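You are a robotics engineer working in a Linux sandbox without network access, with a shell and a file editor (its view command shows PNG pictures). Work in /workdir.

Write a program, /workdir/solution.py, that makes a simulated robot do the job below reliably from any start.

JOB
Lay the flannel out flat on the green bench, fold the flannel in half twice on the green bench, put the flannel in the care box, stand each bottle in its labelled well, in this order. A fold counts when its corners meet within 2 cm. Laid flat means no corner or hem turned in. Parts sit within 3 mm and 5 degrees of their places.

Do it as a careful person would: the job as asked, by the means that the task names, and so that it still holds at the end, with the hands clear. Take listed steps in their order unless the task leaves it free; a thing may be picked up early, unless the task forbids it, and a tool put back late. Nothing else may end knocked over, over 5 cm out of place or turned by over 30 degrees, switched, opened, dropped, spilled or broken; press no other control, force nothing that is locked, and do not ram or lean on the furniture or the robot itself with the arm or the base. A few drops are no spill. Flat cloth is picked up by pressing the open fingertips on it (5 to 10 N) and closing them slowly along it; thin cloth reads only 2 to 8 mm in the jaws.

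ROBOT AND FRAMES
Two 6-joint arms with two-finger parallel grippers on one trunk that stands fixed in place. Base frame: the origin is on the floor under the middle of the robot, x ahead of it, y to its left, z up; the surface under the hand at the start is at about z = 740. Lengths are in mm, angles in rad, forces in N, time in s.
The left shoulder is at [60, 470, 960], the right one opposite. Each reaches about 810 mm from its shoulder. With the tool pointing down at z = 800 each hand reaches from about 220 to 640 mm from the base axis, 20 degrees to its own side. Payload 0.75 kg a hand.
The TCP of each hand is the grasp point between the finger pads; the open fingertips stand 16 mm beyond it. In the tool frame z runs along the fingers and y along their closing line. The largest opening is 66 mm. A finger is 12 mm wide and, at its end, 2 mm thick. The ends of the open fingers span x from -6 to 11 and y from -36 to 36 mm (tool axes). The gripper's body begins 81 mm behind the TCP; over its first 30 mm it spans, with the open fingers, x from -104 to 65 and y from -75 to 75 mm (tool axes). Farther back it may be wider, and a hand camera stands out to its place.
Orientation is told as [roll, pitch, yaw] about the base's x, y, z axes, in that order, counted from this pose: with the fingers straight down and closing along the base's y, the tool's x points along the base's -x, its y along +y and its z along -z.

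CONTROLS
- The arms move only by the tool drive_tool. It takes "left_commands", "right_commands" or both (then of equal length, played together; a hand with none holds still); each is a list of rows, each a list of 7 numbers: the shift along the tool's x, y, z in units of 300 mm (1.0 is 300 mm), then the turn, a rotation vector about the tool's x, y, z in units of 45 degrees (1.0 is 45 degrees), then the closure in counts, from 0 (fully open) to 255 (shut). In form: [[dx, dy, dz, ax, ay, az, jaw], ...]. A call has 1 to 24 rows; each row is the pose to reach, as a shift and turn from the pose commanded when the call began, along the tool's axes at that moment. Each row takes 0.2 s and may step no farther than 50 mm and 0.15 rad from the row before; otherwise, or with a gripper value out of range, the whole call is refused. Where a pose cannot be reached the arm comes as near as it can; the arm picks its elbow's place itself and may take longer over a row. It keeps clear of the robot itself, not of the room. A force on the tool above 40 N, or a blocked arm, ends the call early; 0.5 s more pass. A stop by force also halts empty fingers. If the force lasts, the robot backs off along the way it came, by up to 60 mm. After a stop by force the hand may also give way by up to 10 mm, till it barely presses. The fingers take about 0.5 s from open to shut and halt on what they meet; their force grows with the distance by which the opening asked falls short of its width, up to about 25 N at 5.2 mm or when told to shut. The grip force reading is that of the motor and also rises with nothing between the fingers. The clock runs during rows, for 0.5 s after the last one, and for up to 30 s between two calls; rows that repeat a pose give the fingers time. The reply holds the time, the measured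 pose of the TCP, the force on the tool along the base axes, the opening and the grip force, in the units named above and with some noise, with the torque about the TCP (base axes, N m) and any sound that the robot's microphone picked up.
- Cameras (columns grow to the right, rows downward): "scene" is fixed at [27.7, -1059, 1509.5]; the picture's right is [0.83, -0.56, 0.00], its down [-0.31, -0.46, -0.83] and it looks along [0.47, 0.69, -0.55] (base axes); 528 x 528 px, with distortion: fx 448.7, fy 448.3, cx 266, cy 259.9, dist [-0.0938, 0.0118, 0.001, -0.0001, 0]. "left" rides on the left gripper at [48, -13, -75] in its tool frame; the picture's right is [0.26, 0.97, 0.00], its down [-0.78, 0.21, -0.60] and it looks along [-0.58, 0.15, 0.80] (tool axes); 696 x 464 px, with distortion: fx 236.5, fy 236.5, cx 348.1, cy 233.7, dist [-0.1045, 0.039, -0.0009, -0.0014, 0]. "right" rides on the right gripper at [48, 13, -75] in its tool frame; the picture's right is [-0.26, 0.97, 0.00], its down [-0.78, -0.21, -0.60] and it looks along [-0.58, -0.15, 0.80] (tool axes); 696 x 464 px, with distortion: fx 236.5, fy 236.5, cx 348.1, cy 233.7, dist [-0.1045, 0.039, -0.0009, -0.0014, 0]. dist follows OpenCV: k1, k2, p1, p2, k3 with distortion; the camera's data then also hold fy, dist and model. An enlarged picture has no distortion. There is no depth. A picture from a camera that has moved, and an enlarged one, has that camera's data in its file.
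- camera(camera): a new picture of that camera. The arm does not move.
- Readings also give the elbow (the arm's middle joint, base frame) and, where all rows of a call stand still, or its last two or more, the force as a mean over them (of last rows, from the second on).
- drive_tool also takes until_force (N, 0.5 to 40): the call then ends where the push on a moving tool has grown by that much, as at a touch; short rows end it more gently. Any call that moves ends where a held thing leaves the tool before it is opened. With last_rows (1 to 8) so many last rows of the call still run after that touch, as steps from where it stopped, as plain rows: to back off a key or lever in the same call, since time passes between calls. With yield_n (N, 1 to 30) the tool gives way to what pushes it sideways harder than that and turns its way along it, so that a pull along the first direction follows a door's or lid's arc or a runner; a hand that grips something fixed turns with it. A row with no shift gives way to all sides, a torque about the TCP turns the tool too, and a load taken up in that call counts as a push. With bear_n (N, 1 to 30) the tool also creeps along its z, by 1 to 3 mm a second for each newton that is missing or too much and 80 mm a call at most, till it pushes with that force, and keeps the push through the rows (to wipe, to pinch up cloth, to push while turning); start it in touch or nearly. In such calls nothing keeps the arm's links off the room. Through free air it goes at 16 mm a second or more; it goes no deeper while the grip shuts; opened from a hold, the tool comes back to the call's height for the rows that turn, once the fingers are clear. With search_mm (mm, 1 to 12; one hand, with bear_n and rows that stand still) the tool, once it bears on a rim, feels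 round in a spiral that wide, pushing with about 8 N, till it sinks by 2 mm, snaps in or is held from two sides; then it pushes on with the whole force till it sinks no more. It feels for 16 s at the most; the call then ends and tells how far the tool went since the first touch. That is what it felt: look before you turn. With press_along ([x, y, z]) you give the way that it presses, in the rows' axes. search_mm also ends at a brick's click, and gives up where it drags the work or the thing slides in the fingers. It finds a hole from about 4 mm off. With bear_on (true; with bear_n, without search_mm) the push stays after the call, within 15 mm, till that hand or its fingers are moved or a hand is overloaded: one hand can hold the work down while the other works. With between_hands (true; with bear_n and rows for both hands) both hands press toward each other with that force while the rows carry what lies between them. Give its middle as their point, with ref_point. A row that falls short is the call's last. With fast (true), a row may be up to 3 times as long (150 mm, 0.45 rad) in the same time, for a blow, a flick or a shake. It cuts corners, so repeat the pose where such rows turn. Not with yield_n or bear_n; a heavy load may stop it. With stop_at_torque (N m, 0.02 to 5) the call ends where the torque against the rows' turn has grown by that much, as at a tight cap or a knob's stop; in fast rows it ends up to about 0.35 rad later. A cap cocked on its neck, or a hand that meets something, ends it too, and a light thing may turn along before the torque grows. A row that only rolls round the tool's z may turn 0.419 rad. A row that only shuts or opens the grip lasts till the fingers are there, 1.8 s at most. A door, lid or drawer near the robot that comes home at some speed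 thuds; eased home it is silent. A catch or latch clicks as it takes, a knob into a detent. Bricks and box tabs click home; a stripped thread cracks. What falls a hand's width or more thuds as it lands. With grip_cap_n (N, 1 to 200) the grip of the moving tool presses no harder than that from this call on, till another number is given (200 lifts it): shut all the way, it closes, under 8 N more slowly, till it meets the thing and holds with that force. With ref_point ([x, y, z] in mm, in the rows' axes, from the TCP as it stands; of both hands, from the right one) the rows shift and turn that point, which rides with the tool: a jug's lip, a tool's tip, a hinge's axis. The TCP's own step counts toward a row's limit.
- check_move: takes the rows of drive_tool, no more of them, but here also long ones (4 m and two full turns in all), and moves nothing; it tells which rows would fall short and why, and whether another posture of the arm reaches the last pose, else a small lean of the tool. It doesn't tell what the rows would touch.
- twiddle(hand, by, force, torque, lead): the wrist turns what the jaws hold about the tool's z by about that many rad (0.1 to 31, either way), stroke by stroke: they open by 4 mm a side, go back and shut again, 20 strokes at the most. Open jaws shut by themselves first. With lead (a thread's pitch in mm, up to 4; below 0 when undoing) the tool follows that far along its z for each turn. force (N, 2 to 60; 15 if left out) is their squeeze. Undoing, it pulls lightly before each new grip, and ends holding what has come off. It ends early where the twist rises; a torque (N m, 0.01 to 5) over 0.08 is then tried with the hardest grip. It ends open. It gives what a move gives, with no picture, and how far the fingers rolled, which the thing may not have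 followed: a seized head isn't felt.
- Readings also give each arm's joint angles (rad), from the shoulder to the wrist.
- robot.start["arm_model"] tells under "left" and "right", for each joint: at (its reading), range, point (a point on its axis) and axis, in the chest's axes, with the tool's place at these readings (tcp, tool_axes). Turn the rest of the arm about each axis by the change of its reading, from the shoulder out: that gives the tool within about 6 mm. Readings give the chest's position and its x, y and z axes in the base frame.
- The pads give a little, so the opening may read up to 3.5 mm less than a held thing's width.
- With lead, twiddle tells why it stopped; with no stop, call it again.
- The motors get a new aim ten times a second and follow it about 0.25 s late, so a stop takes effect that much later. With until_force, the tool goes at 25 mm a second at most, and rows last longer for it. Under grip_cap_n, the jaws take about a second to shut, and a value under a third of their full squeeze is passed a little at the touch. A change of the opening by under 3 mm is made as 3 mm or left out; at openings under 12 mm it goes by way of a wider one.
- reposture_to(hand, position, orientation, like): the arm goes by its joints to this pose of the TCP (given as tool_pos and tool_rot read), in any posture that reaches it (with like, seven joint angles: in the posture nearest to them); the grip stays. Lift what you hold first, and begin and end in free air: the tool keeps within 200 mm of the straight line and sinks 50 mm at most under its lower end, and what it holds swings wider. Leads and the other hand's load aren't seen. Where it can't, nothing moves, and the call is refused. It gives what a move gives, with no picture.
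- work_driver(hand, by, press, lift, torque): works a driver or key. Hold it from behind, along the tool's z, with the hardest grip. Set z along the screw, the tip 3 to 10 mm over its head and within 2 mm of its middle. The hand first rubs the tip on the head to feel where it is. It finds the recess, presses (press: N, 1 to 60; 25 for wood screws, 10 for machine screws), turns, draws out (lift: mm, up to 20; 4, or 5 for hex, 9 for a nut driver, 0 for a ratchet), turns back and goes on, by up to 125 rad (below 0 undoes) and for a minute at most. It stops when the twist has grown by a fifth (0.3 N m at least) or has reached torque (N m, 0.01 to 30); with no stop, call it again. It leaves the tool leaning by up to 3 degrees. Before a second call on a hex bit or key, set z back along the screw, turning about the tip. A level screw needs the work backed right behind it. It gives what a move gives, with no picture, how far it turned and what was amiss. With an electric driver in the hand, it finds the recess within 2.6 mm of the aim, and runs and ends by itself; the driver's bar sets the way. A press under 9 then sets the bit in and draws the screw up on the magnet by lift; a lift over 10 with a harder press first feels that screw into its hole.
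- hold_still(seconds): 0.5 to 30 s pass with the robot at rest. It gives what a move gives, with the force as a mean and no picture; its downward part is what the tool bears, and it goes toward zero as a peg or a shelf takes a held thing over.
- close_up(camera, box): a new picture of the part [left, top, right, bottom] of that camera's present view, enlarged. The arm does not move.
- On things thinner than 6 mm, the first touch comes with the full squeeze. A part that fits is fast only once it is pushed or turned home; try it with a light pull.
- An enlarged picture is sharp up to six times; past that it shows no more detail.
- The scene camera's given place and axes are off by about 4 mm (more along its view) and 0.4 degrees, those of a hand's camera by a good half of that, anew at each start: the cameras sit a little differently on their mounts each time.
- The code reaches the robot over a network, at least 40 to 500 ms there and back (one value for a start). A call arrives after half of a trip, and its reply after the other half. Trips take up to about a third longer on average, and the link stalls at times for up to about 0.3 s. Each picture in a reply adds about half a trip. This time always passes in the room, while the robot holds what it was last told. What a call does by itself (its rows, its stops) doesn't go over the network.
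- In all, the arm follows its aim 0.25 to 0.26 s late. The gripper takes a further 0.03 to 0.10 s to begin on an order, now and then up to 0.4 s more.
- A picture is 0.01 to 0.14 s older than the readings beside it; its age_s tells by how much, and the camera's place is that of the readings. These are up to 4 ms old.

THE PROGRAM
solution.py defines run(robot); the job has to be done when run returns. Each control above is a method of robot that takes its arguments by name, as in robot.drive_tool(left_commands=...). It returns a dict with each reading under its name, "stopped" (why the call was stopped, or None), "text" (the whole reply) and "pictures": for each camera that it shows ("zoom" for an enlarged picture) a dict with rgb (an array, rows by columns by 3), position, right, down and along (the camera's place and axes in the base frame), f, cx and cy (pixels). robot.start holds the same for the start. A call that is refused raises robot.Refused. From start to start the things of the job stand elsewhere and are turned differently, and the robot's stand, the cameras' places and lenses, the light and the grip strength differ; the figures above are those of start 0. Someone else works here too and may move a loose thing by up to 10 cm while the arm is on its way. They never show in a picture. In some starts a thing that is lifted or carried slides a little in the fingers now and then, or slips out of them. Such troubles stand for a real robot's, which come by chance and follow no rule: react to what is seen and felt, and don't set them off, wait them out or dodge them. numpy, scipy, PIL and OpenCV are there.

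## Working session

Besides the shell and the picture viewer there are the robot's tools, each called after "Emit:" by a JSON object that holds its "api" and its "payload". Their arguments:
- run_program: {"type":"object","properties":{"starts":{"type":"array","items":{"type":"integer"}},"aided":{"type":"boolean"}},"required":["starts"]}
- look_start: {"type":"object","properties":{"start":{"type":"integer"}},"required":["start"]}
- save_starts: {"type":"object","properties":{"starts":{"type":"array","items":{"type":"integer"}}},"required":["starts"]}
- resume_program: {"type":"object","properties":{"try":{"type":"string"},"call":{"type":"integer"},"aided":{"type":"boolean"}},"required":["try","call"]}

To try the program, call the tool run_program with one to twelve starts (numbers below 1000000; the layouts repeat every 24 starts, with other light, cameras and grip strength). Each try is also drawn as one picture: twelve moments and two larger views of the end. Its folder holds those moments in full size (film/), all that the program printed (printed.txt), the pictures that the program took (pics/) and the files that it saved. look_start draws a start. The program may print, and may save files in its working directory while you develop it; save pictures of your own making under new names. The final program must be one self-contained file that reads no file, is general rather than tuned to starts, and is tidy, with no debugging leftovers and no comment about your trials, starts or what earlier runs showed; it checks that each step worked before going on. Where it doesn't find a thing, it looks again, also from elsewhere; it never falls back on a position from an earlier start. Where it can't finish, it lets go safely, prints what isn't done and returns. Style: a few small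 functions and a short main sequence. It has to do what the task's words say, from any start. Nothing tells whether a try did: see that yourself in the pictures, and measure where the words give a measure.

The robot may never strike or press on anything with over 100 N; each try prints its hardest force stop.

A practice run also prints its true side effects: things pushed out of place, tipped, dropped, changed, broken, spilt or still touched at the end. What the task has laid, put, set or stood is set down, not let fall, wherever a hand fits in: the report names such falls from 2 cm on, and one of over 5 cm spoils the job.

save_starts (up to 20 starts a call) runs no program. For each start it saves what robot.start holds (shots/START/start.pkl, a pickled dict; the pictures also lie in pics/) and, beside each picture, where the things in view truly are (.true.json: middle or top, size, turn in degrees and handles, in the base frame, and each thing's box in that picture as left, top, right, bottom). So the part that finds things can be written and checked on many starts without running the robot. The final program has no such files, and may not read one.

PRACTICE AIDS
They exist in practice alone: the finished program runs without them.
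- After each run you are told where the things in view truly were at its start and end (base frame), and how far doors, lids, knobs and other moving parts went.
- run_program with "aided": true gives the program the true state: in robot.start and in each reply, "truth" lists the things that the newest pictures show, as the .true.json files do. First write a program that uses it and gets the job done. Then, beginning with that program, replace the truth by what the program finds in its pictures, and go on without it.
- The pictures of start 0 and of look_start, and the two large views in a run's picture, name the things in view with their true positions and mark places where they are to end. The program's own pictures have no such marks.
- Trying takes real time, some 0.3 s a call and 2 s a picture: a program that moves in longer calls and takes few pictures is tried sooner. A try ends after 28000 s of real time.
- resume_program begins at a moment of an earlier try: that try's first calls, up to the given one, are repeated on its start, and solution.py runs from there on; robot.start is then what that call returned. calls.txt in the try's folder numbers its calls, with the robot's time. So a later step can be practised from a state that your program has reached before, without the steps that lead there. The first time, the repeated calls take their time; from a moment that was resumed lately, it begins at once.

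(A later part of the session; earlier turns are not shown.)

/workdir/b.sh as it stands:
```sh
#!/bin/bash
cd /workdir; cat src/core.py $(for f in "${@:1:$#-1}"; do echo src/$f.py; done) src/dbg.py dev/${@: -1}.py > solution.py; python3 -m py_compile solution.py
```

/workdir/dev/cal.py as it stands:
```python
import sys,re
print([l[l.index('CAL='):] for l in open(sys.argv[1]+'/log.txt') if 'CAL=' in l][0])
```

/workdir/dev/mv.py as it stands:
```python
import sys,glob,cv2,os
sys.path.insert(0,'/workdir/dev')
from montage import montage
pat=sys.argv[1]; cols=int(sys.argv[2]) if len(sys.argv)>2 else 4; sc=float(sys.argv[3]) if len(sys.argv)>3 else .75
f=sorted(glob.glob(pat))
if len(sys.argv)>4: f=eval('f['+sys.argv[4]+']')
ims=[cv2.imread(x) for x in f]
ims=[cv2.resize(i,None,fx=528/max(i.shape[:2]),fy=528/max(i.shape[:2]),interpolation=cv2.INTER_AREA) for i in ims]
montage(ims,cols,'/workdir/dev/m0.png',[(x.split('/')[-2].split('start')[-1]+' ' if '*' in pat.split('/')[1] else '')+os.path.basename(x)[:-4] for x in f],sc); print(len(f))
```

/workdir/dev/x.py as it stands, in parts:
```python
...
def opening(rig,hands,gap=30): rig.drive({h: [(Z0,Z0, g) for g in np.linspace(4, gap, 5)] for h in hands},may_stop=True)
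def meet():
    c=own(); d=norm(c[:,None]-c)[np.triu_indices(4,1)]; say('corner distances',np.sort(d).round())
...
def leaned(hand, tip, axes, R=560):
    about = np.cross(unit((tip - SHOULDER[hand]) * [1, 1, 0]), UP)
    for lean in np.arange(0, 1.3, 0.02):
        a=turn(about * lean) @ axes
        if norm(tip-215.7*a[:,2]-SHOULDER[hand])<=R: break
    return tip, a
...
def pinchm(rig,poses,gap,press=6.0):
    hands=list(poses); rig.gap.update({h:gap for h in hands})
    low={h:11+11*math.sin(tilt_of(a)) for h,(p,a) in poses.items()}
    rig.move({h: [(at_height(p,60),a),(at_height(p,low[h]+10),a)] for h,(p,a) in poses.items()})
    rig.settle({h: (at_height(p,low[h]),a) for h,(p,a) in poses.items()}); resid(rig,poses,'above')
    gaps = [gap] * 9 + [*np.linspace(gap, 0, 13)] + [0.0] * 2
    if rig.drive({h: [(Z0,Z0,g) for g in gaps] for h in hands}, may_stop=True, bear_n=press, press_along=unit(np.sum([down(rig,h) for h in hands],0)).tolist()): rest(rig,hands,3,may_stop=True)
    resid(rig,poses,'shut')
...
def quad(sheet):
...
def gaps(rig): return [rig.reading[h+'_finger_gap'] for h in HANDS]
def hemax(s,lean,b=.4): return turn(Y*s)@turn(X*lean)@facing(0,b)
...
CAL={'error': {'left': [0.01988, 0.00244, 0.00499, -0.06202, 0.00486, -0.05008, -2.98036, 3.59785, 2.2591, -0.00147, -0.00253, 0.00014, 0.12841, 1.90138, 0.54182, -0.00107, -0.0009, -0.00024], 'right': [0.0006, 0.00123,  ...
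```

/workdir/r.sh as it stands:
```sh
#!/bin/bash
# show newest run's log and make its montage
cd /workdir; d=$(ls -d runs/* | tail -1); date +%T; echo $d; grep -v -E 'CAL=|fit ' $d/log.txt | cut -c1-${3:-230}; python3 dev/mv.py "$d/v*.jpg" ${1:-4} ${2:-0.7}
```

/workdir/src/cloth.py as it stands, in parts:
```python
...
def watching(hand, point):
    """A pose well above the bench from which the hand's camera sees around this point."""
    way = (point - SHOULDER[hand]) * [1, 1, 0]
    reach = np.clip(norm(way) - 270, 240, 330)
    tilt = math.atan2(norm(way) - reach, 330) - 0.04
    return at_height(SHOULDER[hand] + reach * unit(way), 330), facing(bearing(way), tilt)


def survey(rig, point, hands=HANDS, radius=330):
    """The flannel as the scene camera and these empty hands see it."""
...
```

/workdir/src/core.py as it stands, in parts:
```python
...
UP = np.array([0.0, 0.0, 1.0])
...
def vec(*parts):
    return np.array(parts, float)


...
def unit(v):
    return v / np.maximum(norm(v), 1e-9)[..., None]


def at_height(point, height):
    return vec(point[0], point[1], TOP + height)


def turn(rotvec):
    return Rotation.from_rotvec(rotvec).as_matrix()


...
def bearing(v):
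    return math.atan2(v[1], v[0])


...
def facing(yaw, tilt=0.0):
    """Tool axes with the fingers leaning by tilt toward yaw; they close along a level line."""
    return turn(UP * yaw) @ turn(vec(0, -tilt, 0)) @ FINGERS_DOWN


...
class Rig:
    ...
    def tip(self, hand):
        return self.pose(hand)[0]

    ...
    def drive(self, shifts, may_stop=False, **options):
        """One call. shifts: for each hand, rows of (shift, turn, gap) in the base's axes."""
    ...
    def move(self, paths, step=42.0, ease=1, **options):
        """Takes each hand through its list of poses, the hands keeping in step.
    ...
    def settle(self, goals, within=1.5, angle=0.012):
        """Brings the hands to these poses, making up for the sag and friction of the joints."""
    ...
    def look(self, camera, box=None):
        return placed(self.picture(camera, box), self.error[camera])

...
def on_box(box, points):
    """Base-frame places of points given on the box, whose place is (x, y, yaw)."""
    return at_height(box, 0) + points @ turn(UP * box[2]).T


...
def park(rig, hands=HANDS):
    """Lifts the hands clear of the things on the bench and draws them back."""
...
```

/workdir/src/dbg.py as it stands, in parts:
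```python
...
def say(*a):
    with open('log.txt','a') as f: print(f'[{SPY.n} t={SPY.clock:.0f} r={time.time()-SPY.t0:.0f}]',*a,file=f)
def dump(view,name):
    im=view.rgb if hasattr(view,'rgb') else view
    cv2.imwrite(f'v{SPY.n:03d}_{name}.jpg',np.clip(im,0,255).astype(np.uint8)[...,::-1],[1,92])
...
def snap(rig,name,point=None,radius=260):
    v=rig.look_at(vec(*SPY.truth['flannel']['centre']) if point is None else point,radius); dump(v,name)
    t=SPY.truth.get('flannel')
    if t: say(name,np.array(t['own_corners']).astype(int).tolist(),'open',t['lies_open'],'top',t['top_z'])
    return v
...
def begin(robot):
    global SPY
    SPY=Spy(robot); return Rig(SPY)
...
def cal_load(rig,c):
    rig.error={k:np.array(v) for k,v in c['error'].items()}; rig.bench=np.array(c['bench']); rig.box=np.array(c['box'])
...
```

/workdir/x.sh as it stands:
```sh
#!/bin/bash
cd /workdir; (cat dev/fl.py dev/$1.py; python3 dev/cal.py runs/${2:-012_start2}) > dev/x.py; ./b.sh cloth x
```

```bash
cd /workdir; ./r.sh 3 0.7
```

```text
13:57:17
runs/040_start2
[3 t=468 r=11] top [[470, 306, 831], [466, 299, 826], [451, 49, 743], [452, 48, 741]] open 0.43 top 840.0
[5 t=471 r=22] over [[467, 210, 812], [462, 199, 806], [451, 49, 743], [452, 48, 741]] open 0.35 top 827.0
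[5 t=471 r=22] corner distances [  2.  13. 163. 165. 176. 178.]
[7 t=474 r=32] near [[459, 130, 812], [445, 121, 804], [451, 49, 743], [452, 48, 741]] open 0.29 top 826.0
[7 t=474 r=32] corner distances [  2.  18.  95.  97. 107. 109.]
[14 t=482 r=57] end [[456, 70, 778], [452, 68, 772], [452, 47, 742], [452, 49, 741]] open 0.25 top 783.0
[14 t=482 r=57] corner distances [ 2.  7. 36. 37. 43. 43.]
[14 t=482 r=57] end left tip [404.   80.4 762.7] tilt 33 gap 2.4 F [-7.0, 12.5, 1.3]
[16 t=485 r=66] open [[453, 52, 767], [445, 47, 764], [451, 48, 742], [452, 49, 741]] open 0.26 top 775.0
[16 t=485 r=66] corner distances [ 2. 10. 23. 24. 25. 26.]
[19 t=492 r=76] fold2 [[455, 48, 753], [450, 44, 753], [451, 47, 742], [452, 49, 741]] open 0.26 top 757.0
[19 t=492 r=76] corner distances [ 2.  6. 11. 12. 12. 13.]
6
```

View /workdir/dev/m0.png

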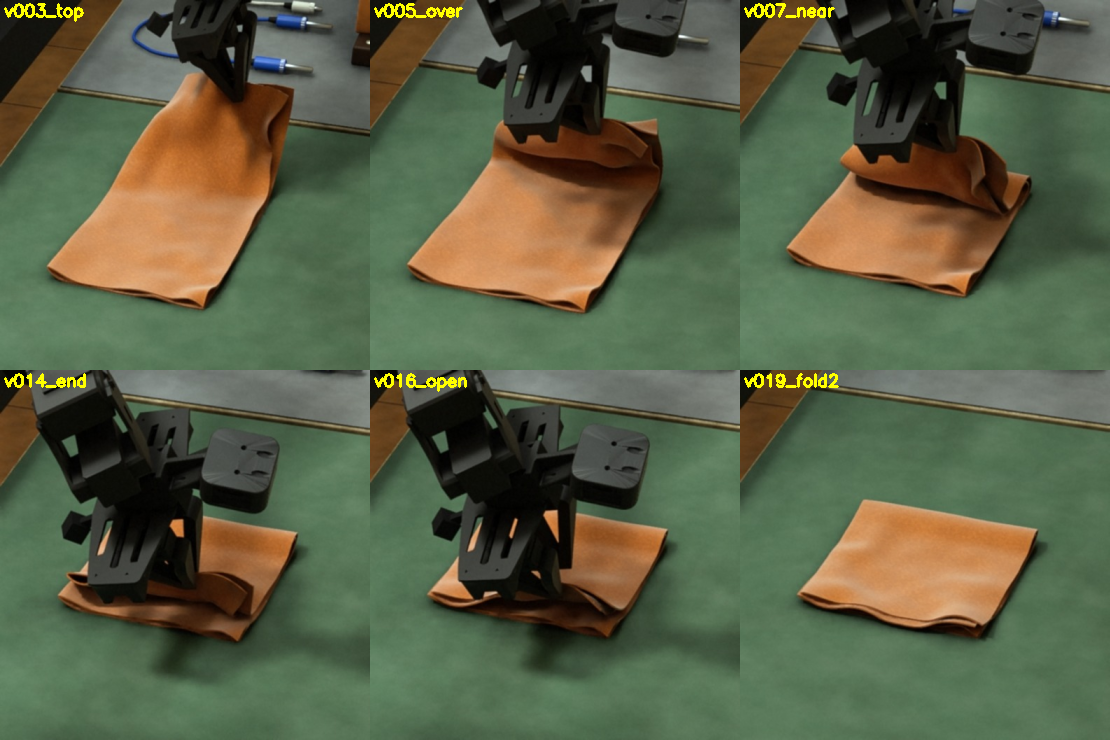

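```bash
cd /workdir; cat > dev/e30.py <<'EOF'
def run(robot):
    rig=begin(robot); cal_load(rig,CAL); B=.3
    c=quad(survey(rig,vec(380,120,740))); say(c[:,:2].tolist()); meet()
    k=c[3]; a=unit(c[2]-c[3]); b=unit(c[0]-c[3]); psi=bearing(-b)
    def ax(psi,lean): return turn(UP*psi)@hemax(0,lean,B)
    p=k+36*a+8*b; L=facing(bearing(a)-math.pi/2,.45)
    A=ax(psi,-.9); n=A[:,1]*np.sign(A[2,1])
    def by_lower(i,z,gap=60): return at_height(k+72*b+i*a,z)+gap/2*n,A
    rig.gap['right']=60
    rig.move({'left':[(at_height(p,120),L)],'right':[by_lower(-30,110)]})
    pinchm(rig,{'left':(p,L)},36); snap(rig,'pinched',None,130); meet()
    rig.move({'left':[(at_height(p+6*(a+b),70),L)]},12); snap(rig,'lifted',None,130); meet()
    rig.move({'right':[by_lower(-25,14)]},20); rig.settle({'right':by_lower(-20,6)}); dump(rig.look('right'),'rcam')
    rig.move({'right':[by_lower(26,6)]},10); rig.settle({'right':by_lower(26,6)}); dump(rig.look('right'),'rcam'); snap(rig,'under',None,130)
    gs=list(np.linspace(60,0,12))+[0,0]
    rig.drive({'right':[(-n*(60-x)*.2,Z0,x) for x in gs]},may_stop=True); say(gaps(rig)); dump(rig.look('right'),'rcam'); meet()
    rig.move({'left':[(at_height(p,35),L)]},12); opening(rig,['left'],30); rig.move({'left':[(at_height(p+40*Y,120),L),watching('left',vec(380,0,740))]}); snap(rig,'alone',None,130); meet()
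    t=rig.tip('right'); h='right'
    rig.move({h:[leaned(h,at_height(t+25*a,80),ax(psi,-.55)),leaned(h,at_height(t+80*a,175),ax(psi,0))]},18,ease=5); snap(rig,'hang',at_height(t+80*a,90),130); meet()
    box=rig.box; psi=box[2]
    def at(y,z,lean): return leaned(h,on_box(box,vec(0,y,z)),ax(psi,lean))
    rig.move({h:[at(200,175,0),at(160,150,.2)]},25,ease=5); snap(rig,'before',on_box(box,vec(0,120,60)),170); meet(); dump(rig.look('left'),'lcam')
    rig.move({h:[at(70,140,.45),at(10,100,.65)]},15,ease=5); snap(rig,'over',on_box(box,vec(0,40,40)),170); meet()
    rig.move({h:[at(-35,55,.75),at(-50,24,.8)]},12,ease=5); snap(rig,'down',on_box(box,vec(0,0,20)),150); meet()
    opening(rig,[h],28); rig.move({h:[at(-90,62,.8),at(-100,130,.4)]},12); park(rig); snap(rig,'boxed',on_box(box,vec(0,0,20)),150); meet(); say(box)
EOF
./x.sh e30
```

```text
(no output)
```

Emit:
{"api": "resume_program", "payload": {"try": "040_start2", "call": 313, "aided": true}}

```text
start 2: the program ran to its end; ended at 571 s after 48 calls; force stops 0; side effects: none; picture: runs/041_start2/film.png
truly, at the start (base frame, mm): flannel middle [394.0, 102.0, 763.0], its own corners [[455.0, 103.0, 741.0], [478.0, 40.0, 763.0], [357.0, 38.0, 741.0], [364.0, 232.0, 741.0]], 24% lying open; green bench top [498.0, -130.0, 740.0], turned -90.0 degrees; care box top [368.0, -394.0, 744.0], turned -90.0 degrees; polish bottle middle [616.0, -368.0, 791.0], turned 53.0 degrees; oil bottle middle [696.0, -484.0, 785.0], turned -8.0 degrees; care box middle [368.0, -420.0, 756.0], turned -90.0 degrees
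truly, at the end (base frame, mm): flannel middle [371.0, -354.0, 758.0], its own corners [[338.0, -383.0, 745.0], [317.0, -385.0, 745.0], [423.0, -211.0, 741.0], [423.0, -209.0, 743.0]], 36% lying open; green bench top [498.0, -130.0, 740.0], turned -90.0 degrees; care box top [364.0, -408.0, 744.0], turned -89.0 degrees; polish bottle middle [616.0, -368.0, 791.0], turned 53.0 degrees; oil bottle middle [696.0, -484.0, 785.0], turned -8.0 degrees; blue plug middle [416.0, 540.0, 747.0], turned -90.0 degrees; care box middle [364.0, -434.0, 756.0], turned -89.0 degrees; blue lead middle [299.0, 600.0, 743.0]; blue plug middle [416.0, 660.0, 747.0], turned -90.0 degrees; white plug middle [410.0, 709.0, 746.0], turned -90.0 degrees
```

```bash
cd /workdir; ./r.sh 4 0.75
```

```text
14:06:34
runs/041_start2
[5 t=495 r=7] [[305.54241943359375, 50.86201477050781], [451.80572509765625, 44.70262908935547], [462.0655212402344, 198.676513671875], [311.42327880859375, 204.65940856933594]]
[5 t=495 r=7] corner distances [ 2.  6. 11. 12. 12. 13.]
[9 t=503 r=17] above [('l', [0.2, -0.0, 14.4], 0.2, [2.1, -1.8, 2.9], 36.0)]
[10 t=508 r=39] STOP stopped in row 18 (left hand): the held thing left the tool; the commanded pose is now the measured one
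[11 t=515 r=54] shut [('l', [2.1, -0.7, 8.6], 0.7, [0.8, -0.3, 0.9], 2.4)]
[12 t=515 r=56] pinched [[451, 63, 749], [448, 51, 749], [451, 54, 742], [452, 56, 741]] open 0.23 top 781.0
[12 t=515 r=56] corner distances [ 2.  8. 10. 11. 11. 12.]
[14 t=517 r=64] lifted [[439, 80, 747], [434, 67, 749], [438, 69, 742], [439, 71, 741]] open 0.21 top 815.0
[14 t=517 r=64] corner distances [ 2.  8. 10. 11. 12. 14.]
[15 t=519 r=68] TEXT right hand out of reach, approached as far as the arm can: row 3 (row 3: the arm would meet the robot's body; short by 7.0 mm and 0.0 rad) | right joints allow a turn about the tool's z of: [0.0, 0.0]
[16 t=520 r=70] TEXT right hand out of reach, approached as far as the arm can: row 1 (row 1: the arm would meet the robot's body; short by 28.0 mm and 0.0 rad) | right joints allow a turn about the tool's z of: [0.0, 0.0]
[17 t=521 r=73] TEXT right hand out of reach, approached as far as the arm can: row 1 (row 1: the arm would meet the robot's body; short by 31.0 mm and 0.0 rad) | right joints allow a turn about the tool's z of: [0.0, 0.0]
[18 t=522 r=75] TEXT right hand out of reach, approached as far as the arm can: row 1 (row 1: the arm would meet the robot's body; short by 29.0 mm and 0.0 rad) | right joints allow a turn about the tool's z of: [0.0, 0.0]
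[19 t=523 r=77] TEXT right hand out of reach, approached as far as the arm can: row 1 (row 1: the arm would meet the robot's body; short by 32.0 mm and 0.0 rad) | right joints allow a turn about the tool's z of: [0.0, 0.0]
[20 t=524 r=79] TEXT right hand out of reach, approached as far as the arm can: row 1 (row 1: the arm would meet the robot's body; short by 29.0 mm and 0.0 rad) | right joints allow a turn about the tool's z of: [0.0, 0.0]
[22 t=526 r=83] TEXT right hand out of reach, approached as far as the arm can: row 1 (row 1: the arm would meet the robot's body; short by 6.0 mm and 0.0 rad) | right joints allow a turn about the tool's z of: [0.0, 0.0]
[23 t=527 r=85] TEXT right hand out of reach, approached as far as the arm can: row 1 (row 1: the arm would meet the robot's body; short by 36.0 mm and 0.0 rad) | right joints allow a turn about the tool's z of: [0.0, 0.0]
[24 t=528 r=88] TEXT right hand out of reach, approached as far as the arm can: row 1 (row 1: the arm would meet the robot's body; short by 36.0 mm and 0.0 rad) | right joints allow a turn about the tool's z of: [0.0, 0.0]
[29 t=531 r=100] under [[442, 82, 747], [438, 69, 749], [442, 72, 742], [442, 74, 741]] open 0.2 top 818.0
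[30 t=536 r=112] [2.4, 2.1]
[31 t=536 r=114] corner distances [ 1.  9. 10. 17. 18. 18.]
[35 t=542 r=137] alone [[435, 88, 749], [437, 71, 749], [442, 74, 742], [442, 75, 741]] open 0.25 top 784.0
[35 t=542 r=137] corner distances [ 1.  9. 10. 17. 17. 17.]
[37 t=547 r=156] hang [[413, 128, 792], [410, 119, 781], [442, 74, 742], [443, 75, 741]] open 0.17 top 929.0
[37 t=547 r=156] corner distances [ 2. 15. 68. 68. 79. 79.]
[39 t=552 r=179] before [[343, -205, 808], [323, -210, 805], [444, -99, 741], [446, -93, 743]] open 0.21 top 948.0
[39 t=552 r=179] corner distances [  7.  21. 161. 165. 176. 181.]
[42 t=558 r=197] over [[353, -371, 751], [330, -369, 750], [425, -173, 741], [425, -171, 743]] open 0.3 top 884.0
[42 t=558 r=197] corner distances [  3.  23. 211. 213. 218. 220.]
[44 t=562 r=209] down [[344, -369, 745], [322, -370, 745], [430, -198, 741], [431, -197, 743]] open 0.36 top 804.0
[44 t=562 r=209] corner distances [  2.  22. 191. 193. 203. 204.]
[48 t=571 r=228] boxed [[338, -383, 745], [317, -385, 745], [423, -211, 741], [423, -209, 743]] open 0.36 top 787.0
[48 t=571 r=228] corner distances [  3.  21. 192. 194. 204. 205.]
[48 t=571 r=228] [ 363.3 -394.4   -0. ]
13
```

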